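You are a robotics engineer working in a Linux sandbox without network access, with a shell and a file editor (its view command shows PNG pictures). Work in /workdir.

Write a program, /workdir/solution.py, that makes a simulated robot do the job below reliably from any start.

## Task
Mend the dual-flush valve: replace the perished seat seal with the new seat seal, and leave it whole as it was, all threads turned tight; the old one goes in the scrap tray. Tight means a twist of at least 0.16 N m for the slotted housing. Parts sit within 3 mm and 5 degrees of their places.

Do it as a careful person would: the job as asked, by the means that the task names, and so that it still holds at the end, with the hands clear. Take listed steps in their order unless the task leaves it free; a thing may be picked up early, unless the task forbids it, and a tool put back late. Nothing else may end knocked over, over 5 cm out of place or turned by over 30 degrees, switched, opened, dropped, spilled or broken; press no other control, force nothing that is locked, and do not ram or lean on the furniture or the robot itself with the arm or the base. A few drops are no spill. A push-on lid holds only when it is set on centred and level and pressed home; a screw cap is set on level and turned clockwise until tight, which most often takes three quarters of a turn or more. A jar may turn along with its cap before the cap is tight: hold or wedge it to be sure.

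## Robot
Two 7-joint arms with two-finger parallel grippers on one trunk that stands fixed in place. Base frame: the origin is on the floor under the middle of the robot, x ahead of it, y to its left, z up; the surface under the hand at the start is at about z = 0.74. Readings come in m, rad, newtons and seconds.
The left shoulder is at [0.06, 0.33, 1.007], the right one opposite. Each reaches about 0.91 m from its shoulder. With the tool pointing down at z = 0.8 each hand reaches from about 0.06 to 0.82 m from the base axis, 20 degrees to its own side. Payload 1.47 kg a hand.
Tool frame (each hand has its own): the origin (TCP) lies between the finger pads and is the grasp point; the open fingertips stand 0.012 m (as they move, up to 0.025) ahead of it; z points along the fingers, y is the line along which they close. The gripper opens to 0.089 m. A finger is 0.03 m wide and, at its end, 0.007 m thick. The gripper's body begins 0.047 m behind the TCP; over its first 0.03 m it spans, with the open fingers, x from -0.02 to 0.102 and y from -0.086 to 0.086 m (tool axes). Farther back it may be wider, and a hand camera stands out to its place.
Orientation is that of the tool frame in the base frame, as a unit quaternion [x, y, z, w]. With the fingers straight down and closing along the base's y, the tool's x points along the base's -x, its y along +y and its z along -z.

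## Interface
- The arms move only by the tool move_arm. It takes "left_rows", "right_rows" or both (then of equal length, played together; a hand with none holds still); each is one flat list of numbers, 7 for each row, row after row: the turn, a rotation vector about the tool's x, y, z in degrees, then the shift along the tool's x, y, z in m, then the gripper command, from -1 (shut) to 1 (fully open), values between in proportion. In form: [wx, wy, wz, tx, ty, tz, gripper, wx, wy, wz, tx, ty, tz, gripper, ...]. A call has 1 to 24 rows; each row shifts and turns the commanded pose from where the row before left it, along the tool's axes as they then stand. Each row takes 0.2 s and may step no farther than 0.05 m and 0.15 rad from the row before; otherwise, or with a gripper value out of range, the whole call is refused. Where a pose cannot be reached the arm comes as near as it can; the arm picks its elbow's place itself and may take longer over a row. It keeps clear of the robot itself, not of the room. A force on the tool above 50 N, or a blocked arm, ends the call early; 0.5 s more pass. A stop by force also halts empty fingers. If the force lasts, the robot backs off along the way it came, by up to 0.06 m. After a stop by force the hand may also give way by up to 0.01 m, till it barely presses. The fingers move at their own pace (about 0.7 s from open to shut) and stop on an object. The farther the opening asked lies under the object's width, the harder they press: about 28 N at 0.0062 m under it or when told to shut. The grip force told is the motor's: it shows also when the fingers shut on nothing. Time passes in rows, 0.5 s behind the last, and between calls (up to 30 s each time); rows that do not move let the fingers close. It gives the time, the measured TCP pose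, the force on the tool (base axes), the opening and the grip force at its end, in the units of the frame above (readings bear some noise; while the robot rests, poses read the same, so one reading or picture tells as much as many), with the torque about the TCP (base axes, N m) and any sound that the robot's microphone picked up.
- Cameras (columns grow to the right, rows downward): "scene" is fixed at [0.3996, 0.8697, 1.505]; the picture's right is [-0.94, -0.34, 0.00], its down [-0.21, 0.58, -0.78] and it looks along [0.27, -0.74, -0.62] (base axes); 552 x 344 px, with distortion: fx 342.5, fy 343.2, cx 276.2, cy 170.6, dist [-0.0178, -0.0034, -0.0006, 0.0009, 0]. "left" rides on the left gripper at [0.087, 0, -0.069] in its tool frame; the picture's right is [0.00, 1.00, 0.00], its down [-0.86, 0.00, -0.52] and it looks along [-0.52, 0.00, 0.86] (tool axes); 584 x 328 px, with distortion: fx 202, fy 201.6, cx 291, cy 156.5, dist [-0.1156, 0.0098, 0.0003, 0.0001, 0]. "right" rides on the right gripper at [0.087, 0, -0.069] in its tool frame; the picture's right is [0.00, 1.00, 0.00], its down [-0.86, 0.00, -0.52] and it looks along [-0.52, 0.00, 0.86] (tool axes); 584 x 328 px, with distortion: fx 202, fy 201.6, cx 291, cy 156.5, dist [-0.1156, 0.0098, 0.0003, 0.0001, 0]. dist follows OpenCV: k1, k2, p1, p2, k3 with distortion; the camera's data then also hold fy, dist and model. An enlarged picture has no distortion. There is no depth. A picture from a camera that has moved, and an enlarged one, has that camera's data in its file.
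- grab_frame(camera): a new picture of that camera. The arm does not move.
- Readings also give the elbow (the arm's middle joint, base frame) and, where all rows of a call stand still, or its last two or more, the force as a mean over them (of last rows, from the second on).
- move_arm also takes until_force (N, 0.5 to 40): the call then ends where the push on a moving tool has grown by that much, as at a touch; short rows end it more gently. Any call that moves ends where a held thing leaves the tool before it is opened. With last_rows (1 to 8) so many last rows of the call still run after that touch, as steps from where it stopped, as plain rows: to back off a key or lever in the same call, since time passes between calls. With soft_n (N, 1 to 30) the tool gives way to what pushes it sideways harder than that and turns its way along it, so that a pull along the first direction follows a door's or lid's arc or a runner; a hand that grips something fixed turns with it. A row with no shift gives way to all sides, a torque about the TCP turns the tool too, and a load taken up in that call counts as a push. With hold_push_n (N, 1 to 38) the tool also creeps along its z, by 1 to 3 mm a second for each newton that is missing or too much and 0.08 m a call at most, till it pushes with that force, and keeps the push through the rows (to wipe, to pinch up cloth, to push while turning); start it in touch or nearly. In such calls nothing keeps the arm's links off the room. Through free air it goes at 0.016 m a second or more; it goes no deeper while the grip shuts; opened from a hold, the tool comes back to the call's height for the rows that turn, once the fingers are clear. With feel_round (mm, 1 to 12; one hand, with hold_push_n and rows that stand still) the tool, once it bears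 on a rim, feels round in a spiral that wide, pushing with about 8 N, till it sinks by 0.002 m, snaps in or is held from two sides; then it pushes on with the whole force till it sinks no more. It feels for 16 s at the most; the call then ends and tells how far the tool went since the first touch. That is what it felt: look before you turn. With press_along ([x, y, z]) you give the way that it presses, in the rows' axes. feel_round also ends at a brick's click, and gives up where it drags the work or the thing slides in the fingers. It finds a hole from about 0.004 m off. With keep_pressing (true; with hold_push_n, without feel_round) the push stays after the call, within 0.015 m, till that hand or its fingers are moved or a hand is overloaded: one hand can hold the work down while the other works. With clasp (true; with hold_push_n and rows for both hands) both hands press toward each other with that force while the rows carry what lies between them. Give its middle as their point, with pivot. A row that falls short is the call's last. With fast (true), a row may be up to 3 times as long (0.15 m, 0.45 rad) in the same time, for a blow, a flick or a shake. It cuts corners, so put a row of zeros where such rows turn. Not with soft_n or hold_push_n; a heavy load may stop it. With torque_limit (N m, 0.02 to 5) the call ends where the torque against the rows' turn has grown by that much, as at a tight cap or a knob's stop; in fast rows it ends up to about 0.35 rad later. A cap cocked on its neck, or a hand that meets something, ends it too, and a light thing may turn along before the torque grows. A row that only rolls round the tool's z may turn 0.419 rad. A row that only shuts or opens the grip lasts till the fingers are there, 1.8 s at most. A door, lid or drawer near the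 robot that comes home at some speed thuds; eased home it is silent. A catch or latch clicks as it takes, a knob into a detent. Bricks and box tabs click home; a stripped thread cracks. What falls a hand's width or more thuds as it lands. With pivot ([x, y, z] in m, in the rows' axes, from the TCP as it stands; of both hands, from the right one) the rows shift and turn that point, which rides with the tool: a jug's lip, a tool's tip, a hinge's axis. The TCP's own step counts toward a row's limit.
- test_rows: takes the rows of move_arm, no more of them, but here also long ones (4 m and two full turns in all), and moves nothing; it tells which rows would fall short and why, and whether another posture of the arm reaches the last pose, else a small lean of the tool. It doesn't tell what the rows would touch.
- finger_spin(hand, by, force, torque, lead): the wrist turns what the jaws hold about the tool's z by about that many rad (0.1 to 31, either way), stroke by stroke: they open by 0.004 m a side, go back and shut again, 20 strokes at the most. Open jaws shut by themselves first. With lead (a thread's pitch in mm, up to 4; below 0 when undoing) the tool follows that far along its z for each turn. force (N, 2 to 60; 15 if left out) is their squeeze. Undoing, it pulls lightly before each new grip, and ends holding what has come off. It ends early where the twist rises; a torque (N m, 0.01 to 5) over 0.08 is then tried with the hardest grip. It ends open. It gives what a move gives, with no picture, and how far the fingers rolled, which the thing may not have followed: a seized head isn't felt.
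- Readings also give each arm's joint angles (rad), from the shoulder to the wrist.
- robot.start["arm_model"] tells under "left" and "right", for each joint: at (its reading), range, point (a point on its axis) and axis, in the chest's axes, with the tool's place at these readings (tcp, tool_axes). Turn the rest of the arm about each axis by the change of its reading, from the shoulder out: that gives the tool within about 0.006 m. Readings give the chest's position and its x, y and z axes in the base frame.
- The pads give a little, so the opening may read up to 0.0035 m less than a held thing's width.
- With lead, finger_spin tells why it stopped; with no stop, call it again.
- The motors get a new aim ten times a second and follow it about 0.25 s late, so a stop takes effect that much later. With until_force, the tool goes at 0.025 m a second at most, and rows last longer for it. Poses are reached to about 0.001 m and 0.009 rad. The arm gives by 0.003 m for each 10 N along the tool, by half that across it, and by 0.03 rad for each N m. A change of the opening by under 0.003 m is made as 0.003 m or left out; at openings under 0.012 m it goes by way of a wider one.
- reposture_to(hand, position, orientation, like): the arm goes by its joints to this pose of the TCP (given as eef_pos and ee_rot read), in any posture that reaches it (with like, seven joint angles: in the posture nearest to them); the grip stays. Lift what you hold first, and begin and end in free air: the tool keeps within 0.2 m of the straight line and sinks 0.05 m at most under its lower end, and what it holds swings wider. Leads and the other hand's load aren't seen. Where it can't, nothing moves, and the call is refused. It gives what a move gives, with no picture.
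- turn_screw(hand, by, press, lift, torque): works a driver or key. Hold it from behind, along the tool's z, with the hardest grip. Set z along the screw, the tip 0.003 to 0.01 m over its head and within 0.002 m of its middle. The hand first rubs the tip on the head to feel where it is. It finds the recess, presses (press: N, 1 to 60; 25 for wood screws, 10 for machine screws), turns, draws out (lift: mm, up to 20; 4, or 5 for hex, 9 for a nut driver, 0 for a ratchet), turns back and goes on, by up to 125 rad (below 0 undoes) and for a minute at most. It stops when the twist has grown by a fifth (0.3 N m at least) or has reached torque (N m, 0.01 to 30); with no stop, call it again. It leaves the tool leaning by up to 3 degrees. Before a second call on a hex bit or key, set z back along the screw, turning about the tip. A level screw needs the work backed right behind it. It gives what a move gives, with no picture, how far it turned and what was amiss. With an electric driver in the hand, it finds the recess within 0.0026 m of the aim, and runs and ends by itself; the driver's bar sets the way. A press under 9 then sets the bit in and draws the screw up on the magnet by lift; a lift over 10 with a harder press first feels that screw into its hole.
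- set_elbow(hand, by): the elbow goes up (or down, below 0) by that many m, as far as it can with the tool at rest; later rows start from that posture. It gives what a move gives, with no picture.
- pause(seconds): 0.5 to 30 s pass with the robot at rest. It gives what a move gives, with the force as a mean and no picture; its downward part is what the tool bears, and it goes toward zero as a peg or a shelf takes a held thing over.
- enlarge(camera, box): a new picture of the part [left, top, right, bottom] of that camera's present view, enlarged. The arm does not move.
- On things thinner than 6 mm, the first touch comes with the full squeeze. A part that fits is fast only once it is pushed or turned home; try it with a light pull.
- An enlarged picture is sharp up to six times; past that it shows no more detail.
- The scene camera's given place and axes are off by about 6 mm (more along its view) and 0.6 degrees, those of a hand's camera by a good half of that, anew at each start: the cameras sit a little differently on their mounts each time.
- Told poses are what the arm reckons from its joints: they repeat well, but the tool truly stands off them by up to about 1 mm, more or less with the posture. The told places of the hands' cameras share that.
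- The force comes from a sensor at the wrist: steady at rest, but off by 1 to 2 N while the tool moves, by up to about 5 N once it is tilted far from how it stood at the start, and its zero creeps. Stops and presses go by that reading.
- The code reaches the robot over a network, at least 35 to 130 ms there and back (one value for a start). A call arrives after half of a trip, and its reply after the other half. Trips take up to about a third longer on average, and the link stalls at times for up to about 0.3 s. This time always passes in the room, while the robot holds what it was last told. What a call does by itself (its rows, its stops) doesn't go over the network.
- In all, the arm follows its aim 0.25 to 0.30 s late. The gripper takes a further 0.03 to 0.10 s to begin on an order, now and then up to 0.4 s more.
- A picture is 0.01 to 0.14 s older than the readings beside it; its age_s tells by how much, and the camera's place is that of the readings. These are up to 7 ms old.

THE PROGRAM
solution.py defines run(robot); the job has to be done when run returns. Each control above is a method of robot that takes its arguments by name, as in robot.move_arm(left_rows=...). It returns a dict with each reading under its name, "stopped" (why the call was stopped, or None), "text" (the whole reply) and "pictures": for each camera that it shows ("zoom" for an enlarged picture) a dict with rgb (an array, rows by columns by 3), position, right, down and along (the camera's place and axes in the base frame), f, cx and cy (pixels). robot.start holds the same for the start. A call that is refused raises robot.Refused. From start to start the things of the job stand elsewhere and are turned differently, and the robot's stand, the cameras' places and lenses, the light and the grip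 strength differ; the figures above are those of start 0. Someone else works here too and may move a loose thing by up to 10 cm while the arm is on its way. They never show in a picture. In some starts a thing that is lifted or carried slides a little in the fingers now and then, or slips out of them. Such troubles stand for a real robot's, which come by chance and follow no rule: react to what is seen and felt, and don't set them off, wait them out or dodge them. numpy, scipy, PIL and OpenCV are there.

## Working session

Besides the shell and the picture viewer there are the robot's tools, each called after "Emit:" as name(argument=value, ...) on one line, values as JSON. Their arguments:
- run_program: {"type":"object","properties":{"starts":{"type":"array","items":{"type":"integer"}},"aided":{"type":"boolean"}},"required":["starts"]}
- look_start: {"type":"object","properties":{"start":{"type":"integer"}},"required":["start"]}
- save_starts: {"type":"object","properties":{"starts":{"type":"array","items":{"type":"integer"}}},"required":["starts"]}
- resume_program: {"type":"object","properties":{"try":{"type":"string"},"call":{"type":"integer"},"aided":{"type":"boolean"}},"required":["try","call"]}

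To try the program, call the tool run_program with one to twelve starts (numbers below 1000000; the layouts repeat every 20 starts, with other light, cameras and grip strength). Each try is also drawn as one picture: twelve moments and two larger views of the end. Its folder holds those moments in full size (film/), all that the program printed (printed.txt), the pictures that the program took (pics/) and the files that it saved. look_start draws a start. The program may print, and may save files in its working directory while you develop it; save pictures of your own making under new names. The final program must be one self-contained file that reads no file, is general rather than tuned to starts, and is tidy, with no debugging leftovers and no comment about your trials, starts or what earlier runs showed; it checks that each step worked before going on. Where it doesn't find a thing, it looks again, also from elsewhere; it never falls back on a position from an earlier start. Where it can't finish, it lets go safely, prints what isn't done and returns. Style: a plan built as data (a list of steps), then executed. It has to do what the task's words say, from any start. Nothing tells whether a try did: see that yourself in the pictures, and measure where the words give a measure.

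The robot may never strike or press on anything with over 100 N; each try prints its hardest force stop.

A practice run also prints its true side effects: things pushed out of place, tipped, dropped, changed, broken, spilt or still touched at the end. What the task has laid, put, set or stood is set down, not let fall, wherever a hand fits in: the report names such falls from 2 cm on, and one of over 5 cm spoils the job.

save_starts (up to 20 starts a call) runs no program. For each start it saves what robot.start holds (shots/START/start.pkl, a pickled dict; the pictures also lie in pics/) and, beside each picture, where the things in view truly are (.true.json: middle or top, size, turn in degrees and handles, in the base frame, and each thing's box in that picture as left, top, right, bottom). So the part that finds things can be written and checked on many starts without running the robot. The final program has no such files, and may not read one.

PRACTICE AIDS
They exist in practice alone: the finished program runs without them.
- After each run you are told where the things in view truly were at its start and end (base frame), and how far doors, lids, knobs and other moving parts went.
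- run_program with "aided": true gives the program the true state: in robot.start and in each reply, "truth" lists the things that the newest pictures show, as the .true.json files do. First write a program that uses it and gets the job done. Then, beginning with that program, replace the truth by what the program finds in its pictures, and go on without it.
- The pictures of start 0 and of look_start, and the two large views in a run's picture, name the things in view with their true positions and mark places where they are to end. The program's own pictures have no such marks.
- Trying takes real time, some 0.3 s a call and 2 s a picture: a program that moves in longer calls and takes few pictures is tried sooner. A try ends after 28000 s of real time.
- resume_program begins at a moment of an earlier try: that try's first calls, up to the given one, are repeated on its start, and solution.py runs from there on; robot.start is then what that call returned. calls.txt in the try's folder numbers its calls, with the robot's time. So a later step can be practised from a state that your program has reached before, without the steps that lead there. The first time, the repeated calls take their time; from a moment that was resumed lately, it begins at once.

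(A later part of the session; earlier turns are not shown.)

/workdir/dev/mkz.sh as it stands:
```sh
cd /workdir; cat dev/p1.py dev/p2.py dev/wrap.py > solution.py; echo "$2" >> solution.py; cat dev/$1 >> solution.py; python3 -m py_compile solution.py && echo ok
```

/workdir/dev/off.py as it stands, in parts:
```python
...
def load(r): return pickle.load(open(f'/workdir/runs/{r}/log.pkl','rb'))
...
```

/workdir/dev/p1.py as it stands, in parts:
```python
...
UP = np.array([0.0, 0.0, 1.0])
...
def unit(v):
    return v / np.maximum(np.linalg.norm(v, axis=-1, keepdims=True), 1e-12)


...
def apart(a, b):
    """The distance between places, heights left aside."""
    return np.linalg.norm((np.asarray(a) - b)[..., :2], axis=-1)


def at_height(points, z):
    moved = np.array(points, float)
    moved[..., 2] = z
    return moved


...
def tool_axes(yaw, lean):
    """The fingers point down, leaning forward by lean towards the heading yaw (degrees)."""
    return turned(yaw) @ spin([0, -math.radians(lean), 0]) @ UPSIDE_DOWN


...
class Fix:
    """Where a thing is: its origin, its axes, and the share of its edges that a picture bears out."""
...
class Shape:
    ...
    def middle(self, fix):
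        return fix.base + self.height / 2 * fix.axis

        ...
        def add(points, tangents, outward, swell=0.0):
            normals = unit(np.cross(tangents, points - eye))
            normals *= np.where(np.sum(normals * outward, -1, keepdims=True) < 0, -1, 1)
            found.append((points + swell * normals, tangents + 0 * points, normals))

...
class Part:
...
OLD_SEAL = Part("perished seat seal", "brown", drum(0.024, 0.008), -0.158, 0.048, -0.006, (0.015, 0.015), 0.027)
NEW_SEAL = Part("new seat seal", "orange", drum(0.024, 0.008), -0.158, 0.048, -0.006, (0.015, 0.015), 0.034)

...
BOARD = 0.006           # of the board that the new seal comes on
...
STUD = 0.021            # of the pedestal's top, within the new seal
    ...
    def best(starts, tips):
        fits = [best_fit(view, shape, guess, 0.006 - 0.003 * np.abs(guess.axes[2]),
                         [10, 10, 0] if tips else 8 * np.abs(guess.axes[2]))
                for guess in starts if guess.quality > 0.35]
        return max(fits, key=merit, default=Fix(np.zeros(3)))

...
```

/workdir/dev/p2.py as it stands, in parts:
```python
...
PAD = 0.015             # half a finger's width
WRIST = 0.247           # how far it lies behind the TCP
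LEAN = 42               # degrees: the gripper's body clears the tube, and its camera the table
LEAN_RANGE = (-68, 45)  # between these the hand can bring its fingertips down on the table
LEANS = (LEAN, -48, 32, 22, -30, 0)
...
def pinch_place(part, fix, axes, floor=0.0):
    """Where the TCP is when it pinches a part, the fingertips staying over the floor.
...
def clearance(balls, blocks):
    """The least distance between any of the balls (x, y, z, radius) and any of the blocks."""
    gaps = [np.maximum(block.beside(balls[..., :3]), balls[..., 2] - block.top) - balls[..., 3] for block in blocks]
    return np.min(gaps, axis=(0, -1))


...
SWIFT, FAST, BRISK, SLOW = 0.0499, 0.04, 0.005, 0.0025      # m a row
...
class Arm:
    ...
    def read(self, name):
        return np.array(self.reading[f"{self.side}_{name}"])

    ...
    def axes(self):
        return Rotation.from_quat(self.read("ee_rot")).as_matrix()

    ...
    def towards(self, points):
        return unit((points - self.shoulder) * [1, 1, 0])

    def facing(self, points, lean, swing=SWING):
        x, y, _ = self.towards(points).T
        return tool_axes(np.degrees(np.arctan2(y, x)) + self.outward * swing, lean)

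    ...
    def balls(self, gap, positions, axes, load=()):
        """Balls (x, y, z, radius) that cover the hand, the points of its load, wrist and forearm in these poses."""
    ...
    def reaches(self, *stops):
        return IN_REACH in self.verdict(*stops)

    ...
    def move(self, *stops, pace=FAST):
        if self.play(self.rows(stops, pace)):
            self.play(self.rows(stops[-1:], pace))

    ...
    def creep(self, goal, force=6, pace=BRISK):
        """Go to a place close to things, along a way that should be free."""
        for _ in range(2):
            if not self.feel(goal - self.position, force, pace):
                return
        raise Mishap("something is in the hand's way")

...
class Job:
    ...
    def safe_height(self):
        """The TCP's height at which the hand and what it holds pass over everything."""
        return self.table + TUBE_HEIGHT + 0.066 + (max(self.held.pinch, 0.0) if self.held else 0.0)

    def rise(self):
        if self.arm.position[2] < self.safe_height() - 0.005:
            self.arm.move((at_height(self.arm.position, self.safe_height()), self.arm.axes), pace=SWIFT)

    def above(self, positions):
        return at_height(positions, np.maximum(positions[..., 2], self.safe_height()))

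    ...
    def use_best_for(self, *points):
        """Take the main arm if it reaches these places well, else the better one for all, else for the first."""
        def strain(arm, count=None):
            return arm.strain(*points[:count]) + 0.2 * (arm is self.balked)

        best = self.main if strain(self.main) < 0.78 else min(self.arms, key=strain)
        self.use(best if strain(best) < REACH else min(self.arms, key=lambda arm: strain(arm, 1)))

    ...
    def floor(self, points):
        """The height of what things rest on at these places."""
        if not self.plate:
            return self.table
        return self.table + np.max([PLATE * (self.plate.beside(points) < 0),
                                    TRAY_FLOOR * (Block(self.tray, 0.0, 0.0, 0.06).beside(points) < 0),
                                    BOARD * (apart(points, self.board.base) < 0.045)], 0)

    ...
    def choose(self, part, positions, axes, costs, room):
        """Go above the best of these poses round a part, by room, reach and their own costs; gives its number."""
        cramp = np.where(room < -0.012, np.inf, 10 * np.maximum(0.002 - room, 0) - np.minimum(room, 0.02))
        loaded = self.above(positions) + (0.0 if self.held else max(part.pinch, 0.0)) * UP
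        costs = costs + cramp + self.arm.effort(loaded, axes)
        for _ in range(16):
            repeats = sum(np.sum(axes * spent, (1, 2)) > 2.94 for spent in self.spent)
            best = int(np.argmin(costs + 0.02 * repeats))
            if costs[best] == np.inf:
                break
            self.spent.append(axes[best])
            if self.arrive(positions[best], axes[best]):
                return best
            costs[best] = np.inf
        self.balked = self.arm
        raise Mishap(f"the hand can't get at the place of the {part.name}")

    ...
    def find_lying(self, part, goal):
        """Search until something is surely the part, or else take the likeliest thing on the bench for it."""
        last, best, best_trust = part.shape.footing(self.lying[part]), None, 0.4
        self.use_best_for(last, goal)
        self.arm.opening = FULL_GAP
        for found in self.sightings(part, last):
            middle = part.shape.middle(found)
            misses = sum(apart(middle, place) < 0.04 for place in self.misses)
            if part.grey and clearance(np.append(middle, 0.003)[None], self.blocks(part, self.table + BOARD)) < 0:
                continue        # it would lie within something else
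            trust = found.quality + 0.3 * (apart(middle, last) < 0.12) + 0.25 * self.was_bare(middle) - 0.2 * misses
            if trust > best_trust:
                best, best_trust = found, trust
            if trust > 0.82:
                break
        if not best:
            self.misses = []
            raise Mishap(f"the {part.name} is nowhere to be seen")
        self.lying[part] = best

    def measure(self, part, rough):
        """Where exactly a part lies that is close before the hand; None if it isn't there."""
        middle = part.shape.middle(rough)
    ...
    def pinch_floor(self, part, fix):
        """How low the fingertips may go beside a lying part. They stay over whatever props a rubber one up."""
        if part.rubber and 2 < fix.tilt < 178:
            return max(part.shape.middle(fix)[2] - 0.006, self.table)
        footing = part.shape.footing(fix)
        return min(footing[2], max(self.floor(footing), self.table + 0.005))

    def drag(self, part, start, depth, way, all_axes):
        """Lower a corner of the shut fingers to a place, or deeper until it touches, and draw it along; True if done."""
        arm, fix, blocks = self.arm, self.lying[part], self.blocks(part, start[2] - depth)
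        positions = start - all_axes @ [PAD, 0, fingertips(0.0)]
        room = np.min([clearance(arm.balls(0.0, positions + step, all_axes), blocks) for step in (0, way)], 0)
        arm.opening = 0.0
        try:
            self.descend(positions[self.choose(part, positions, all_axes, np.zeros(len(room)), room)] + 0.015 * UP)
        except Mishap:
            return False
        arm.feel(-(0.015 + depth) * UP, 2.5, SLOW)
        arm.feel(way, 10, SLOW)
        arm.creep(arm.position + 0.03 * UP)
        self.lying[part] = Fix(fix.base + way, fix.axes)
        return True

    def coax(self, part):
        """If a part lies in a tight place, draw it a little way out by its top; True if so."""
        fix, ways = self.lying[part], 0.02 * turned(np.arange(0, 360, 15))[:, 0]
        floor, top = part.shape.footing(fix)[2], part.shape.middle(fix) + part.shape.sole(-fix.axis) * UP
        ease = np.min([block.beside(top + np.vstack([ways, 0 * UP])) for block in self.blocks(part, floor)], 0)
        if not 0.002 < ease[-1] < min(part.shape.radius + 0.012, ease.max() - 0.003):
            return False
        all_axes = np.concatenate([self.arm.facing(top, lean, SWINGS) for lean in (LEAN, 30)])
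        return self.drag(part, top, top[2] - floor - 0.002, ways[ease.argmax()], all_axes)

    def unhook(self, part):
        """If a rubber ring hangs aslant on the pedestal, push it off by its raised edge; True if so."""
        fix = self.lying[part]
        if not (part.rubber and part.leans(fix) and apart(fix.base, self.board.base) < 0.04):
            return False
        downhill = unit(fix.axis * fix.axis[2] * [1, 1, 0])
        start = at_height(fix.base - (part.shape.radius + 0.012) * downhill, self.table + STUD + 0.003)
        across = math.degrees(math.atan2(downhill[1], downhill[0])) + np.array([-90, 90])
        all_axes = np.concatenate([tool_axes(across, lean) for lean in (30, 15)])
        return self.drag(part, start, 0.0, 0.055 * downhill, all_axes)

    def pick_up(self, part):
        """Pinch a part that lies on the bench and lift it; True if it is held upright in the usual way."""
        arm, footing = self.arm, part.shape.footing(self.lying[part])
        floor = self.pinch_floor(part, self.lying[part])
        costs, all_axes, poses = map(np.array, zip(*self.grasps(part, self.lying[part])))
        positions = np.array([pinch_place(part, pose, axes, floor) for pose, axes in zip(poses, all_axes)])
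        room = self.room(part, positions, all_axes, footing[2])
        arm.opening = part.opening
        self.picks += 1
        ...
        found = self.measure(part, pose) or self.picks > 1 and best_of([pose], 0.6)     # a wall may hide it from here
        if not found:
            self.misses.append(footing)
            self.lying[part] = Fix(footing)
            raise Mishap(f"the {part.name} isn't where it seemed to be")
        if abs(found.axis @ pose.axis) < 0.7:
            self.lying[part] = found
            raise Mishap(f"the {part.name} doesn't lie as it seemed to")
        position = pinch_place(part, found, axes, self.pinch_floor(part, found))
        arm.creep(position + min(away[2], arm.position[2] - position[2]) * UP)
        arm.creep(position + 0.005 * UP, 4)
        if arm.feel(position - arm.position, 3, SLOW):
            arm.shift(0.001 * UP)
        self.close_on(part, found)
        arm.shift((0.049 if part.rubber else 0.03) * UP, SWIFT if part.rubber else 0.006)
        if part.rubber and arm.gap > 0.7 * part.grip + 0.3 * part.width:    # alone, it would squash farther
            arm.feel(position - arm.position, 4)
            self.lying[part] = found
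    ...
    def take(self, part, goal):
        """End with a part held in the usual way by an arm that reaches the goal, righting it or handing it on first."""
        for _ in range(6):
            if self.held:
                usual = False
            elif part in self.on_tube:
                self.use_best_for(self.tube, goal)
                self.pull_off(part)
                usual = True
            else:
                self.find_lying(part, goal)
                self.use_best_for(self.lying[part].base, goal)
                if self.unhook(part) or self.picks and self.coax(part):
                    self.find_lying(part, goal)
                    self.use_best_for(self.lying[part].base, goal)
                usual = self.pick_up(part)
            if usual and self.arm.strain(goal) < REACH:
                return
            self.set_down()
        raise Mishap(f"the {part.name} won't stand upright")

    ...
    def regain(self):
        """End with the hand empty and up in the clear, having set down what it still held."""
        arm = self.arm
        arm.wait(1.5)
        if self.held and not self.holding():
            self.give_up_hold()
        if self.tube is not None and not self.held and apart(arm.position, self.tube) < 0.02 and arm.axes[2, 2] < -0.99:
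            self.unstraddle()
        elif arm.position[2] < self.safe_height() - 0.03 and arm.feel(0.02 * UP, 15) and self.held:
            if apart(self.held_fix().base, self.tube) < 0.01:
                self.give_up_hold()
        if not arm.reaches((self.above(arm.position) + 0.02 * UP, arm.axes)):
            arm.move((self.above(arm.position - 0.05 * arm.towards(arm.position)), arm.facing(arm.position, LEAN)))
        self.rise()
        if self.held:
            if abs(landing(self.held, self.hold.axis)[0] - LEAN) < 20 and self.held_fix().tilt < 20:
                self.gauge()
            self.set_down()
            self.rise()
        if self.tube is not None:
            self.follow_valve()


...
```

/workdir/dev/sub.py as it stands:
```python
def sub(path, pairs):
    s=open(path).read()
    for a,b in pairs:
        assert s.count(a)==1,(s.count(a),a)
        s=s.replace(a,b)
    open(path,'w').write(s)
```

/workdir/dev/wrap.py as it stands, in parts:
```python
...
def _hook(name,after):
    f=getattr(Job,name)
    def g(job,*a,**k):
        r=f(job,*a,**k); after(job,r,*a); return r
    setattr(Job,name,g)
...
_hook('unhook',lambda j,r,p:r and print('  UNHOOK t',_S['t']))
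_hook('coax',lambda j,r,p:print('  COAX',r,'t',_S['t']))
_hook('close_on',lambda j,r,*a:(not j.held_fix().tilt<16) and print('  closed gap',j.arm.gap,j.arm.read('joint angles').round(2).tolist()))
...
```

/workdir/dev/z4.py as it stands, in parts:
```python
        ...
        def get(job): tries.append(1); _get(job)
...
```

```bash
cd /workdir; f(){ awk -v a="RESULT $2 " -v b="RESULT $3 " 'index($0,a)==1{p=1} p{print} index($0,b)==1{exit}' runs/066_start$1/dev.txt | grep -vE "lowway|mouth|slide" | sed -e 's/Trouble while trying to get/T/; s/; the commanded pose.*//; s/new seat  //' | cut -c1-210; }; f 202 4 5; echo ======; f 201 7 8 | awk '!s[$0]++' | cut -c1-230 | head -70; python3 - <<'E'
import json,glob,numpy as np
for s in range(20):
    T={}
    for f in glob.glob(f'/workdir/shots/{s}/pics/*.true.json'):
        d=json.load(open(f)); d=d if isinstance(d,list) else d.get('things',[])
        T.update({t['name']:t for t in d})
    if s==0: print(T.keys())
E
```

```text
RESULT 4 True tries 1 dt 62
DROPPED off [10.0, -16.0, 18.7] tilt 24 board ([0.589, 0.241, 0.75], -65.0)
   ! t=555.5 ['reposture_to', '']
  spot t=558.4 q=0.97 tilt=90.0 err=[-10.2, 1.0, 16.3] T=24 yaw=-50.0 ax=160
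  exam t=558.4 q=0.98 tilt=23.4 err=[2.3, -0.7, -1.5] T=24 yaw=-50.0 ax=-57
  choose left pick at [-0.01  0.31] d 0.54 lean 15 swing 40 room 104.2 of 155.4 cost 0.0 spent 1
  UNHOOK t 578.1
  spot t=587.1 q=1.00 tilt=0.0 err=[-1.9, -3.4, 5.3] T=16 yaw=-43.0
  exam t=587.1 q=0.91 tilt=15.0 err=[0.8, -3.7, 2.1] T=16 yaw=-43.0
  choose left pick at [0.01 0.25] d 0.57 lean 42 swing 26 room 10.4 of 13.2 cost 0.008 spent 2
  near t=602.5 q=0.98 tilt=15.6 err=[0.2, -0.6, 0.5] T=16 yaw=-43.0
T: something is in the hand's way
  spot t=621.0 q=0.99 tilt=0.0 err=[-0.3, -1.8, 0.3] T=16 yaw=-43.0
  exam t=621.0 q=0.92 tilt=15.5 err=[-0.2, -1.3, 2.1] T=16 yaw=-43.0
  choose left pick at [-0.    0.29] d 0.55 lean 30 swing 31 room 90.9 of 130.3 cost 0.0 spent 3
  UNHOOK t 640.4
  spot t=648.8 q=0.95 tilt=0.0 err=[-1.5, -2.1, 6.3] T=16 yaw=-45.0
  exam t=648.8 q=0.89 tilt=14.8 err=[-0.8, -1.9, 2.9] T=16 yaw=-45.0
  choose right pick at [0.01 0.25] d 0.77 lean 42 swing 8 room 6.4 of 13.0 cost 0.008 spent 4
  near t=658.3 q=0.97 tilt=15.5 err=[-0.2, -0.5, -0.3] T=16 yaw=-45.0
T: the fingers missed the new seat seal
  spot t=674.9 q=1.00 tilt=0.0 err=[-2.7, -2.5, 6.3] T=16 yaw=-46.0
  exam t=674.9 q=0.92 tilt=14.4 err=[0.5, -2.5, 2.7] T=16 yaw=-46.0
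  choose right pick at [0.01 0.25] d 0.77 lean 42 swing -15 room 11.3 of 11.8 cost 0.0 spent 5
   ! t=684.2 ['the right forearm leant on something, up to 14 N']
   ! t=686.3 ['the right forearm leant on something, up to 57 N', 'hardest press of base, trunk or arm so far: 57 N', 'stopped in row 8 (right hand): the arm was blocked (forearm on something outside)
T: stopped in row 8 (right hand): the arm was blocked (forearm on something outside)
   ! t=690.1 ['the right forearm leant on something, up to 9 N', 'hardest press of base, trunk or arm so far: 57 N']
   ! t=692.0 ['the right forearm leant on something, up to 8 N', 'hardest press of base, trunk or arm so far: 57 N']
   ! t=695.0 ['hardest press of base, trunk or arm so far: 57 N']
   ! t=697.3 ['hardest press of base, trunk or arm so far: 57 N']
   ! t=700.2 ['reposture_to', '']
   ! t=704.6 ['hardest press of base, trunk or arm so far: 57 N']
  spot t=704.6 q=1.00 tilt=0.0 err=[-0.2, -0.8, 1.3] T=16 yaw=-46.0
  exam t=704.6 q=0.91 tilt=15.9 err=[-0.0, -0.8, 2.9] T=16 yaw=-46.0
   ! t=706.9 ['hardest press of base, trunk or arm so far: 57 N']
   ! t=709.2 ['hardest press of base, trunk or arm so far: 57 N']
  choose left pick at [0.   0.29] d 0.56 lean 15 swing 32 room 97.9 of 128.8 cost 0.0 spent 6
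   ! t=710.9 ['hardest press of base, trunk or arm so far: 57 N']
   ! t=715.8 ['hardest press of base, trunk or arm so far: 57 N']
   ! t=717.8 ['hardest press of base, trunk or arm so far: 57 N']
   ! t=722.8 ['hardest press of base, trunk or arm so far: 57 N']
   ! t=724.9 ['hardest press of base, trunk or arm so far: 57 N']
  UNHOOK t 724.9
   ! t=725.9 ['hardest press of base, trunk or arm so far: 57 N']
   ! t=727.6 ['hardest press of base, trunk or arm so far: 57 N']
   ! t=729.3 ['hardest press of base, trunk or arm so far: 57 N']
  spot t=729.3 q=0.99 tilt=0.0 err=[-3.7, -2.6, 6.3] T=16 yaw=-46.0
  exam t=729.3 q=0.90 tilt=15.9 err=[-0.5, -1.1, 2.8] T=16 yaw=-46.0
   ! t=731.5 ['hardest press of base, trunk or arm so far: 57 N']
   ! t=733.1 ['hardest press of base, trunk or arm so far: 57 N']
  choose left pick at [0.   0.25] d 0.57 lean 42 swing 8 room 10.1 of 12.9 cost 0.011 spent 7
   ! t=734.7 ['hardest press of base, trunk or arm so far: 57 N']
   ! t=739.2 ['hardest press of base, trunk or arm so far: 57 N']
  near t=739.2 q=0.97 tilt=15.8 err=[0.1, -0.6, 0.9] T=16 yaw=-46.0
   ! t=740.2 ['hardest press of base, trunk or arm so far: 57 N']
   ! t=742.4 ['hardest press of base, trunk or arm so far: 57 N']
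   ! t=743.5 ['hardest press of base, trunk or arm so far: 57 N']
   ! t=745.5 ['hardest press of base, trunk or arm so far: 57 N']
   ! t=746.3 ['hardest press of base, trunk or arm so far: 57 N']
  hand t=746.3 q=0.88 tilt=2.1 err=[0.5, -0.4, 0.8] T=1 yaw=-44.0
RESULT 5 True tries 4 dt 199
======
RESULT 7 True tries 2 dt 69
DROPPED off [3.0, 14.0, 19.6] tilt 26 board ([0.688, 0.137, 0.75], -101.0)
  spot t=723.7 q=0.83 tilt=90.0 err=[-18.7, -2.0, 20.4] T=26 yaw=49.0 ax=40
  exam t=723.7 q=0.89 tilt=24.0 err=[0.7, -0.1, -1.8] T=26 yaw=49.0 ax=-149
  choose right pick at [0.03 0.32] d 0.78 lean -48 swing 156 room 5.4 of 9.8 cost 0.056 spent 1
  near t=736.6 q=0.95 tilt=24.3 err=[0.4, 0.8, -1.1] T=26 yaw=49.0 ax=-167
  closed gap 0.0465 [0.17, 1.11, 0.62, 1.43, 0.23, 0.02, -1.0]
   ! t=744.4 ['stopped in row 1 (right hand): the held thing left the tool
T: stopped in row 1 (right hand): the held thing left the tool
  LOSS new seat seal t 747.0 hand at [0.028 0.324 0.062] now (array([0.054, 0.32 , 0.02 ]), 25) True
  spot t=759.6 q=0.98 tilt=90.0 err=[-10.3, 0.4, 10.4] T=25 yaw=36.0 ax=0
  exam t=759.6 q=0.97 tilt=24.2 err=[2.2, 0.4, -2.3] T=25 yaw=36.0 ax=-33
  choose left pick at [0.02 0.34] d 0.65 lean 30 swing 73 room 103.6 of 237.9 cost 0.0 spent 1
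  UNHOOK t 783.6
   ! t=784.7 ['left hand out of reach, approached as far as the arm can: row 2 (row 2: joint 1 at its end (1 is at the shoulder); short by 0.017 m and 0.0 rad)']
T: a pose was out of reach
   ! t=787.9 ['left hand out of reach, approached as far as the arm can: row 3 (row 3: joint 1 at its end (1 is at the shoulder); short by 0.004 m and 0.0 rad)']
Trouble while getting clear: a pose was out of reach
   ! t=791.1 ['left hand out of reach, approached as far as the arm can: row 3 (row 3: joint 1 at its end (1 is at the shoulder); short by 0.004 m and 0.0 rad)']
   ! t=794.3 ['left hand out of reach, approached as far as the arm can: row 3 (row 3: joint 1 at its end (1 is at the shoulder); short by 0.004 m and 0.0 rad)']
   ! t=797.6 ['left hand out of reach, approached as far as the arm can: row 3 (row 3: joint 1 at its end (1 is at the shoulder); short by 0.004 m and 0.0 rad)']
   ! t=800.8 ['left hand out of reach, approached as far as the arm can: row 3 (row 3: joint 1 at its end (1 is at the shoulder); short by 0.004 m and 0.0 rad)']
   ! t=804.0 ['left hand out of reach, approached as far as the arm can: row 3 (row 3: joint 1 at its end (1 is at the shoulder); short by 0.004 m and 0.0 rad)']
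   ! t=807.2 ['left hand out of reach, approached as far as the arm can: row 3 (row 3: joint 1 at its end (1 is at the shoulder); short by 0.005 m and 0.0 rad)']
   ! t=810.5 ['left hand out of reach, approached as far as the arm can: row 3 (row 3: joint 1 at its end (1 is at the shoulder); short by 0.005 m and 0.0 rad)']
   ! t=811.4 ['left hand out of reach, approached as far as the arm can: row 1 (row 1: joint 1 at its end (1 is at the shoulder); short by 0.038 m and 0.0 rad)']
   ! t=815.1 ['test_rows', 'left hand would fall short: row 1 (row 1: joint 1 at its end (1 is at the shoulder); short by 0.085 m and 0.0 rad; another posture of the arm reaches ']
  spot t=825.1 q=1.00 tilt=0.0 err=[-2.8, -0.6, 10.4] T=0 yaw=38.0
  exam t=825.1 q=0.80 tilt=0.0 err=[4.3, 1.7, -4.2] T=0 yaw=38.0
T: the hand can't get at the place of the new seat seal
  spot t=838.9 q=1.00 tilt=0.0 err=[5.9, -0.3, -5.6] T=0 yaw=38.0
  exam t=838.9 q=0.82 tilt=0.0 err=[4.0, -2.1, -5.3] T=0 yaw=38.0
  COAX False t 840.4
  choose right pick at [0.08 0.31] d 0.81 lean 42 swing 8 room -3.6 of -3.6 cost 0.0 spent 2
  near t=848.5 q=0.56 tilt=0.0 err=[12.4, -3.0, -5.6] T=0 yaw=38.0
  hand t=856.9 q=0.73 tilt=8.5 err=[12.0, -0.1, -6.3] T=0 yaw=36.0
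RESULT 8 True tries 5 dt 143
dict_keys(['new seat seal', 'stop collar', 'slotted housing', 'top cap', 'perished seat seal', 'scrap'])
```

```bash
cd /workdir; cat > dev/fk.py <<'E'
import pickle,numpy as np,sys
sys.path.insert(0,'/workdir/dev')
from scipy.spatial.transform import Rotation as R
S=pickle.load(open('/workdir/shots/0/start.pkl','rb'))
def fk(side,q):
    M=S['arm_model'][side]; P=np.array(M['point'],float); A=np.array(M['axis'],float); tcp=np.array(M['tcp'],float)
    for i in range(7):
        r=R.from_rotvec(A[i]*(q[i]-M['at'][i])).as_matrix()
        P[i+1:]=(P[i+1:]-P[i])@r.T+P[i]; A[i+1:]=A[i+1:]@r.T; tcp=(tcp-P[i])@r.T+P[i]
    c=np.array(S['chest position']); return P+c,A,tcp+c
if __name__=='__main__':
    np.set_printoptions(precision=3,suppress=True,linewidth=160)
    for s in('left','right'): print(s,S['arm_model'][s]['range'])
    P,A,t=fk('left',S['arm_model']['left']['at']); print(P,A,t)
    for run,side,t0,t1 in (('066_start202','right',680,692),('066_start201','left',765,792),('063_start1058','left',547,558)):
        C=pickle.load(open(f'/workdir/runs/{run}/calls.pkl','rb')); print(run)
        for n,st,k,r in C:
            if n=='move_arm' and t0<r['t']<t1:
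                q=r[side+'_joint angles']; P,A,t=fk(side,q); print(r['t'],np.array(q),np.array(r[side+'_eef_pos']),'elbow',np.array(r[side+'_elbow']))
                if run.endswith('202'): print('     ',P[3],P[4],P[5],P[6],A[4])
E
python3 dev/fk.py
```

```text
left [[-3.05433, 3.05433], [-2.02458, 2.05949], [-3.05433, 3.05433], [-0.05236, 3.15905], [-3.05433, 3.05433], [-1.65806, 3.10669], [-3.05433, 3.05433]]
right [[-3.05433, 3.05433], [-2.02458, 2.05949], [-3.05433, 3.05433], [-0.05236, 3.15905], [-3.05433, 3.05433], [-1.65806, 3.10669], [-3.05433, 3.05433]]
[[0.06  0.33  1.007]
 [0.06  0.33  1.007]
 [0.021 0.518 1.228]
 [0.058 0.493 1.255]
 [0.31  0.328 1.436]
 [0.31  0.328 1.436]
 [0.369 0.279 1.338]] [[ 0.     0.    -1.   ]
 [ 0.979  0.205  0.   ]
 [ 0.134 -0.641 -0.755]
 [ 0.686  0.611 -0.396]
 [-0.727  0.601 -0.332]
 [ 0.637  0.771  0.   ]
 [ 0.    -0.001  1.   ]] [0.369 0.279 1.189]
066_start202
684.2 [ 0.171  1.134  0.752  1.363 -1.068  0.246 -2.861] [0.616 0.208 0.814] elbow [ 0.331 -0.246  1.096]
      [ 0.332 -0.247  1.096] [0.522 0.007 0.947] [0.522 0.007 0.947] [0.566 0.12  0.924] [ 0.368  0.742 -0.56 ]
686.3 [ 0.192  1.138  0.733  1.347 -1.084  0.218 -2.845] [0.619 0.213 0.816] elbow [ 0.331 -0.242  1.095]
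      [ 0.331 -0.242  1.094] [0.522 0.011 0.944] [0.522 0.011 0.944] [0.564 0.125 0.924] [ 0.372  0.737 -0.565]
690.1 [ 0.169  1.108  0.763  1.363 -1.063  0.25  -2.862] [0.62  0.211 0.834] elbow [ 0.329 -0.247  1.104]
      [ 0.329 -0.247  1.104] [0.523 0.009 0.963] [0.523 0.009 0.963] [0.567 0.123 0.942] [ 0.38   0.751 -0.541]
066_start201
765.1 [ 1.581 -1.196 -0.639  1.796 -0.813  2.271 -1.67 ] [0.36  0.43  1.169] elbow [0.094 0.587 1.153]
768.1 [ 2.978 -0.918 -1.801  1.079 -1.405  1.843 -1.36 ] [0.684 0.153 1.044] elbow [0.305 0.319 1.175]
769.7 [ 2.866 -1.044 -1.855  1.358 -1.471  1.655 -1.162] [0.684 0.151 0.91 ] elbow [0.324 0.353 1.142]
774.5 [ 2.868 -1.169 -1.951  1.426 -1.567  1.534 -1.059] [0.684 0.152 0.808] elbow [0.34  0.358 1.104]
776.4 [ 2.871 -1.19  -1.969  1.428 -1.583  1.515 -1.045] [0.684 0.152 0.792] elbow [0.342 0.358 1.097]
781.6 [ 3.061 -1.358 -1.897  1.059 -1.707  1.595 -1.189] [0.73  0.123 0.792] elbow [0.353 0.303 1.053]
783.6 [ 3.061 -1.314 -1.878  1.056 -1.682  1.63  -1.211] [0.73  0.123 0.823] elbow [0.35  0.303 1.066]
784.7 [ 3.063 -1.356 -1.581  1.004 -1.885  1.845 -1.304] [0.73  0.123 0.895] elbow [0.35  0.3   1.069]
787.9 [ 3.061 -1.342 -1.58   1.    -1.878  1.854 -1.309] [0.73  0.124 0.903] elbow [0.349 0.3   1.073]
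791.1 [ 3.061 -1.33  -1.574  0.998 -1.871  1.862 -1.316] [0.729 0.126 0.911] elbow [0.348 0.301 1.076]
063_start1058
547.6 [ 2.801 -0.478 -1.349  1.925 -0.646  1.124 -2.517] [ 0.253 -0.159  1.047] elbow [0.195 0.323 1.272]
552.1 [ 3.063 -0.494 -1.63   1.943 -1.22   0.744 -2.025] [ 0.286 -0.25   1.047] elbow [0.205 0.289 1.264]
554.1 [ 3.06  -0.646 -1.705  2.232 -1.731  0.724 -1.571] [ 0.256 -0.203  0.909] elbow [0.246 0.293 1.237]
556.5 [ 3.058 -1.25  -1.567  2.278 -2.068  1.206 -1.665] [ 0.256 -0.203  0.871] elbow [0.341 0.301 1.099]
```

```bash
cd /workdir; cat > /tmp/lf.py <<'E'
import pickle,glob,numpy as np
seen=set()
for f in sorted(glob.glob('runs/0[56]*/log.pkl'),reverse=True):
    s=int(f.split('/')[1].split('start')[1])%20
    if s in seen: continue
    L=pickle.load(open(f,'rb')); T={}
    for e in L[:30]:
        for k,v in e['truth'].items(): T.setdefault(k,v)
    if 'dual-flush valve leaflet' in T and 'new seal board' in T:
        seen.add(s); l,b=T['dual-flush valve leaflet'],T['new seal board']
        print(s,'leaflet',l['centre'],l['size'],l['yaw'],l['tilt'],'board',b['centre'],b['size'],b['yaw'],'seal',T['new seat seal']['centre'],'stand',T['repair stand']['centre'][:2])
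    if len(seen)>=14: break
E
timeout 400 python3 /tmp/lf.py
```

```text
8 leaflet [0.927, 0.001, 0.873] [0.42, 0.193, 0.265] -82.0 0 board [0.649, 0.199, 0.75] [0.11, 0.12, 0.021] -94.0 seal [0.659, 0.198, 0.76] stand [0.66, -0.09]
7 leaflet [0.862, 0.182, 0.873] [0.42, 0.193, 0.265] -77.0 0 board [0.632, 0.37, 0.75] [0.11, 0.12, 0.021] -82.0 seal [0.642, 0.372, 0.76] stand [0.61, 0.06]
6 leaflet [0.883, -0.3, 0.873] [0.42, 0.193, 0.265] -96.0 0 board [0.644, -0.029, 0.75] [0.11, 0.12, 0.021] -91.0 seal [0.654, -0.029, 0.76] stand [0.61, -0.34]
5 leaflet [0.864, 0.078, 0.873] [0.42, 0.193, 0.265] -79.0 0 board [0.613, 0.427, 0.75] [0.11, 0.12, 0.021] -80.0 seal [0.623, 0.428, 0.76] stand [0.61, 0.16]
2 leaflet [0.856, 0.086, 0.873] [0.42, 0.193, 0.265] -77.0 0 board [0.59, 0.24, 0.75] [0.11, 0.12, 0.021] -64.0 seal [0.599, 0.245, 0.76] stand [0.61, -0.04]
1 leaflet [0.951, -0.095, 0.873] [0.42, 0.193, 0.265] -88.0 0 board [0.674, 0.122, 0.75] [0.11, 0.12, 0.021] -103.0 seal [0.684, 0.12, 0.76] stand [0.66, -0.19]
11 leaflet [0.883, 0.031, 0.873] [0.42, 0.193, 0.265] -89.0 0 board [0.615, 0.308, 0.75] [0.11, 0.12, 0.021] -71.0 seal [0.625, 0.311, 0.76] stand [0.61, 0.06]
3 leaflet [0.85, 0.04, 0.873] [0.42, 0.193, 0.265] -85.0 0 board [0.6, 0.271, 0.75] [0.11, 0.12, 0.021] -63.0 seal [0.609, 0.276, 0.76] stand [0.61, -0.04]
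15 leaflet [0.944, -0.035, 0.873] [0.42, 0.193, 0.265] -92.0 0 board [0.655, 0.163, 0.75] [0.11, 0.12, 0.021] -109.0 seal [0.664, 0.16, 0.76] stand [0.66, -0.09]
18 leaflet [0.847, -0.03, 0.873] [0.42, 0.193, 0.265] -85.0 0 board [0.636, 0.304, 0.75] [0.11, 0.12, 0.021] -70.0 seal [0.646, 0.307, 0.76] stand [0.61, 0.01]
13 leaflet [0.958, 0.287, 0.873] [0.42, 0.193, 0.265] -78.0 0 board [0.715, 0.453, 0.75] [0.11, 0.12, 0.021] -121.0 seal [0.723, 0.447, 0.76] stand [0.71, 0.16]
12 leaflet [0.876, 0.365, 0.873] [0.42, 0.193, 0.265] -94.0 0 board [0.614, 0.576, 0.75] [0.11, 0.12, 0.021] -108.0 seal [0.623, 0.573, 0.76] stand [0.61, 0.26]
14 leaflet [0.848, 0.016, 0.873] [0.42, 0.193, 0.265] -87.0 0 board [0.589, 0.272, 0.75] [0.11, 0.12, 0.021] -55.0 seal [0.597, 0.277, 0.76] stand [0.61, -0.04]
4 leaflet [0.899, -0.075, 0.873] [0.42, 0.193, 0.265] -102.0 0 board [0.666, 0.092, 0.75] [0.11, 0.12, 0.021] -84.0 seal [0.676, 0.093, 0.76] stand [0.66, -0.19]
```

```bash
cd /workdir; python3 - <<'E'
import sys,re; sys.path.insert(0,'dev')
from sub import sub
s=open('dev/p2.py').read()
a=s.index("    def unhook(self, part):"); b=s.index("    def pick_up(self, part):")
s=s[:a]+'''    def downhill(self, part):
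        """The way down a rubber ring that lies propped up, and the hand's poses side on to that; else None."""
        axis = self.lying[part].axis
        if not (part.rubber and 8 < math.degrees(math.acos(min(abs(axis[2]), 1))) < 40):
            return None, None
        way = unit(axis * axis[2] * [1, 1, 0])
        across = math.degrees(math.atan2(way[1], way[0])) + np.array([-90, 90])
        return way, np.concatenate([tool_axes(across, lean) for lean in (LEAN, 30)])

    def unhook(self, part):
        """If a rubber ring hangs over the pedestal, push it off the top by its raised edge; True if so."""
        middle, (way, all_axes) = part.shape.middle(self.lying[part]), self.downhill(part)
        if way is None or apart(middle, self.board.base) > 0.035:
            return False
        start = at_height(middle - (part.shape.radius + 0.012) * way, self.table + STUD + 0.003)
        return self.drag(part, start, 0.0, 0.05 * way, all_axes)

    def unprop(self, part):
        """If a rubber ring lies propped up, draw it off its prop by its bore; True if so."""
        middle, (way, all_axes) = part.shape.middle(self.lying[part]), self.downhill(part)
        return way is not None and self.drag(part, middle, middle[2] - self.table - BOARD - 0.001, 0.07 * way, all_axes)

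'''+s[b:]
open('dev/p2.py','w').write(s)
sub('dev/p2.py',[
("""                self.find_lying(part, goal)
                self.use_best_for(self.lying[part].base, goal)
                if self.unhook(part) or self.picks and self.coax(part):
                    self.find_lying(part, goal)
                    self.use_best_for(self.lying[part].base, goal)
""","""                self.find_lying(part, goal)
                for ease in (self.unhook, self.unprop, self.coax):
                    if ease(part):
                        self.find_lying(part, goal)
"""),
("""        self.lying[part] = best

""","""        self.lying[part] = best
        self.use_best_for(best.base, goal)

"""),
("""        \"\"\"If a part lies in a tight place, draw it a little way out by its top; True if so.\"\"\"""",
 """        \"\"\"If a part in a tight place has defied a pinch, draw it a little way out by its top; True if so.\"\"\""""),
("        if not 0.002 < ease[-1] < min(part.shape.radius + 0.012, ease.max() - 0.003):","        if not (self.picks and 0.002 < ease[-1] < min(part.shape.radius + 0.012, ease.max() - 0.003)):"),
("""        room = np.min([clearance(arm.balls(0.0, positions + step, all_axes), blocks) for step in (0, way)], 0)
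""","""        steps = np.linspace(0, 1, 5)[:, None] * way
        room = np.min([clearance(arm.balls(0.0, positions + step, all_axes), blocks) for step in steps], 0)
"""),
("""        arm.creep(arm.position + 0.03 * UP)
        self.lying[part] = Fix(fix.base + way, fix.axes)
""","""        arm.creep(arm.position + 0.03 * UP)
        self.lying[part] = Fix(fix.base + way, fix.axes)
        self.spent.pop()
"""),
("""        position = pinch_place(part, found, axes, self.pinch_floor(part, found))
""","""        if part is NEW_SEAL and found.tilt < 3 and found.base[2] > self.floor(found.base) + 0.008:
            self.board = Fix(found.base)        # it is on its pedestal
        position = pinch_place(part, found, axes, self.pinch_floor(part, found))
"""),
("""        cramp = np.where(room < -0.012,""","""        wrists = positions - WRIST * axes[..., 2]
        room = np.minimum(room, np.maximum(apart(wrists, self.tube) - BULGE, wrists[:, 2] - self.tube[2] - 0.1))
        cramp = np.where(room < -0.012,"""),
("""WRIST = 0.247           # how far it lies behind the TCP
""","""WRIST = 0.247           # how far it lies behind the TCP
BULGE = 0.14            # how far the wrist keeps from the tube, for its motor that may stand out to any side
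"""),
("""        if self.arm.position[2] < self.safe_height() - 0.005:
            self.arm.move((at_height(self.arm.position, self.safe_height()), self.arm.axes), pace=SWIFT)
""","""        \"\"\"Go up to the safe height, drawing in or aside on the way if the joints demand it.\"\"\"
        arm = self.arm
        if arm.position[2] < self.safe_height() - 0.005:
            inward, aside = -0.05 * arm.towards(arm.position), [0, 0.08 * arm.outward, 0]
            tops = [(self.above(arm.position + step), arm.axes) for step in (0, inward, aside, inward + aside)]
            arm.move(next(filter(arm.reaches, tops), (tops[1][0], arm.facing(arm.position, LEAN))), pace=SWIFT)
"""),
("""        if not arm.reaches((self.above(arm.position) + 0.02 * UP, arm.axes)):
            arm.move((self.above(arm.position - 0.05 * arm.towards(arm.position)), arm.facing(arm.position, LEAN)))
""",""),
])
sub('dev/wrap.py',[("_hook('coax',lambda j,r,p:print('  COAX',r,'t',_S['t']))","_hook('unprop',lambda j,r,p:r and print('  UNPROP t',_S['t']))\n_hook('coax',lambda j,r,p:r and print('  COAX',r,'t',_S['t']))")])
E
grep -n "find_lying" dev/p2.py; awk 'length>120' dev/p2.py; sh dev/mkz.sh z4.py "_N=8"
```

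```text
671:    def find_lying(self, part, goal):
925:                self.find_lying(part, goal)
928:                        self.find_lying(part, goal)
        """Lower a corner of the shut fingers to a place, or deeper until it touches, and draw it along; True if done."""
ok
```

Emit:
run_program(starts=[202,205,201,206,207,208], aided=true)

```text
start 202: the program ran to its end; ended at 695 s after 535 calls; force stops 0; side effects: none; picture: runs/067_start202/film.png
truly, at the start (base frame, m): new seat seal middle [0.599, 0.245, 0.76], turned -64.0 degrees; stop collar middle [0.61, -0.04, 0.934], turned -90.0 degrees; slotted housing middle [0.61, -0.04, 0.865], turned -90.0 degrees; top cap middle [0.61, -0.04, 0.974], turned -90.0 degrees; perished seat seal middle [0.61, -0.04, 0.825], turned -90.0 degrees; scrap top [0.649, -0.351, 0.744], turned -115.0 degrees
truly, at the end (base frame, m): new seat seal middle [0.61, 0.239, 0.749], turned 95.0 degrees; stop collar middle [0.611, -0.04, 0.934], turned -90.0 degrees; slotted housing middle [0.61, -0.04, 0.865], turned -90.0 degrees; top cap middle [0.61, -0.04, 0.974], turned -90.0 degrees; perished seat seal middle [0.61, -0.04, 0.825], turned -90.0 degrees; scrap top [0.649, -0.351, 0.744], turned -115.0 degrees
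Trouble while trying to get: something is in the hand's way
Trouble while trying to get: stopped in row 5 (right hand): the arm was blocked (forearm on something outside); the commanded pose is now the measured one
Trouble while trying to get: the new seat seal isn't where it seemed to be
The valve is mended.

start 205: the program ran to its end; ended at 742 s after 564 calls; force stops 0; side effects: none; picture: runs/067_start205/film.png
truly, at the start (base frame, m): new seat seal middle [0.623, 0.428, 0.76], turned -80.0 degrees; stop collar middle [0.61, 0.16, 0.934], turned -90.0 degrees; slotted housing middle [0.61, 0.16, 0.865], turned -90.0 degrees; top cap middle [0.61, 0.16, 0.974], turned -90.0 degrees; scrap top [0.593, -0.108, 0.744], turned -75.0 degrees
truly, at the end (base frame, m): new seat seal middle [0.642, 0.418, 0.75], turned 87.0 degrees; lift disc middle [0.61, 0.16, 0.837], turned -90.0 degrees; stop collar middle [0.61, 0.16, 0.934], turned -90.0 degrees; slotted housing middle [0.61, 0.16, 0.865], turned -90.0 degrees; top cap middle [0.61, 0.16, 0.974], turned -90.0 degrees; perished seat seal middle [0.61, 0.16, 0.825], turned -90.0 degrees; scrap top [0.593, -0.108, 0.744], turned -75.0 degrees
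Trouble while trying to get: the new seat seal isn't where it seemed to be
Trouble while trying to get: stopped in row 4 (left hand): the held thing left the tool; the commanded pose is now the measured one
Trouble while trying to get: the new seat seal isn't where it seemed to be
Trouble while trying to get: stopped in row 8 (left hand): the held thing left the tool; the commanded pose is now the measured one
Trouble while trying to get: the fingers have caught more than the new seat seal
The valve is mended.

start 201: the program ran to its end; ended at 667 s after 539 calls; force stops 0; side effects: none; picture: runs/067_start201/film.png
truly, at the start (base frame, m): new seat seal middle [0.684, 0.12, 0.76], turned -103.0 degrees; stop collar middle [0.66, -0.19, 0.934], turned -90.0 degrees; slotted housing middle [0.66, -0.19, 0.865], turned -90.0 degrees; top cap middle [0.66, -0.19, 0.974], turned -90.0 degrees; scrap top [0.666, -0.514, 0.744], turned -127.0 degrees
truly, at the end (base frame, m): new seat seal middle [0.654, 0.118, 0.755], turned 75.0 degrees; lift disc middle [0.664, -0.187, 0.837], turned -93.0 degrees; stop collar middle [0.664, -0.187, 0.934], turned -93.0 degrees; slotted housing middle [0.664, -0.187, 0.865], turned -93.0 degrees; top cap middle [0.664, -0.187, 0.974], turned -93.0 degrees; perished seat seal middle [0.664, -0.187, 0.825], turned -93.0 degrees; scrap top [0.666, -0.514, 0.744], turned -127.0 degrees
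Trouble while trying to get: the fingers missed the new seat seal
Trouble while trying to get: stopped in row 24 (right hand): the arm was blocked (forearm on something outside); the commanded pose is now the measured one
Trouble while trying to get: the hand can't get at the place of the new seat seal
Trouble while trying to get: the new seat seal isn't where it seemed to be
The valve is mended.

start 206: the program ran to its end; ended at 773 s after 569 calls; force stops 0; side effects: none; picture: runs/067_start206/film.png
truly, at the start (base frame, m): new seat seal middle [0.654, -0.029, 0.76], turned -91.0 degrees; stop collar middle [0.61, -0.34, 0.934], turned -90.0 degrees; slotted housing middle [0.61, -0.34, 0.865], turned -90.0 degrees; top cap middle [0.61, -0.34, 0.974], turned -90.0 degrees; perished seat seal middle [0.61, -0.34, 0.825], turned -90.0 degrees; scrap top [0.592, -0.584, 0.744], turned -75.0 degrees
truly, at the end (base frame, m): new seat seal middle [0.644, -0.023, 0.76], turned -45.0 degrees; stop collar middle [0.607, -0.342, 0.934], turned -83.0 degrees; slotted housing middle [0.607, -0.343, 0.865], turned -87.0 degrees; top cap middle [0.705, -0.428, 0.751], turned -43.0 degrees; perished seat seal middle [0.607, -0.342, 0.825], turned -87.0 degrees; scrap top [0.592, -0.584, 0.744], turned -75.0 degrees
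Trouble while trying to get: the new seat seal isn't where it seemed to be
Trouble while trying to get: the new seat seal isn't where it seemed to be
Trouble while trying to get: the hand can't get at the place of the new seat seal
The valve is mended.

start 207: the program ran to its end; ended at 666 s after 497 calls; force stops 0; side effects: none; picture: runs/067_start207/film.png
truly, at the start (base frame, m): new seat seal middle [0.642, 0.372, 0.76], turned -82.0 degrees; stop collar middle [0.61, 0.06, 0.934], turned -90.0 degrees; slotted housing middle [0.61, 0.06, 0.865], turned -90.0 degrees; top cap middle [0.61, 0.06, 0.974], turned -90.0 degrees; scrap top [0.657, -0.233, 0.744], turned -59.0 degrees
truly, at the end (base frame, m): new seat seal middle [0.632, 0.373, 0.75], turned -147.0 degrees; lift disc middle [0.61, 0.06, 0.837], turned -90.0 degrees; stop collar middle [0.61, 0.06, 0.934], turned -90.0 degrees; slotted housing middle [0.61, 0.06, 0.865], turned -90.0 degrees; top cap middle [0.61, 0.06, 0.974], turned -90.0 degrees; perished seat seal middle [0.61, 0.06, 0.825], turned -90.0 degrees; scrap top [0.657, -0.233, 0.744], turned -59.0 degrees
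Trouble while trying to get: the new seat seal has left the fingers
Trouble while trying to get: something is in the hand's way
Trouble while trying to get: the hand can't get at the place of the new seat seal
Trouble while trying to get: the new seat seal isn't where it seemed to be
The valve is mended.

start 208: the program ran to its end; ended at 630 s after 460 calls; force stops 0; side effects: none; picture: runs/067_start208/film.png
truly, at the start (base frame, m): new seat seal middle [0.659, 0.198, 0.76], turned -94.0 degrees; stop collar middle [0.66, -0.09, 0.934], turned -90.0 degrees; slotted housing middle [0.66, -0.09, 0.865], turned -90.0 degrees; top cap middle [0.66, -0.09, 0.974], turned -90.0 degrees; scrap top [0.647, -0.344, 0.744], turned -64.0 degrees
truly, at the end (base frame, m): new seat seal middle [0.653, 0.183, 0.76], turned -35.0 degrees; lift disc middle [0.66, -0.09, 0.837], turned -90.0 degrees; stop collar middle [0.66, -0.09, 0.934], turned -90.0 degrees; slotted housing middle [0.66, -0.09, 0.865], turned -90.0 degrees; top cap middle [0.66, -0.09, 0.974], turned -90.0 degrees; perished seat seal middle [0.66, -0.09, 0.825], turned -90.0 degrees; scrap top [0.647, -0.344, 0.744], turned -64.0 degrees
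Trouble while trying to get: the new seat seal isn't where it seemed to be
The valve is mended.
```

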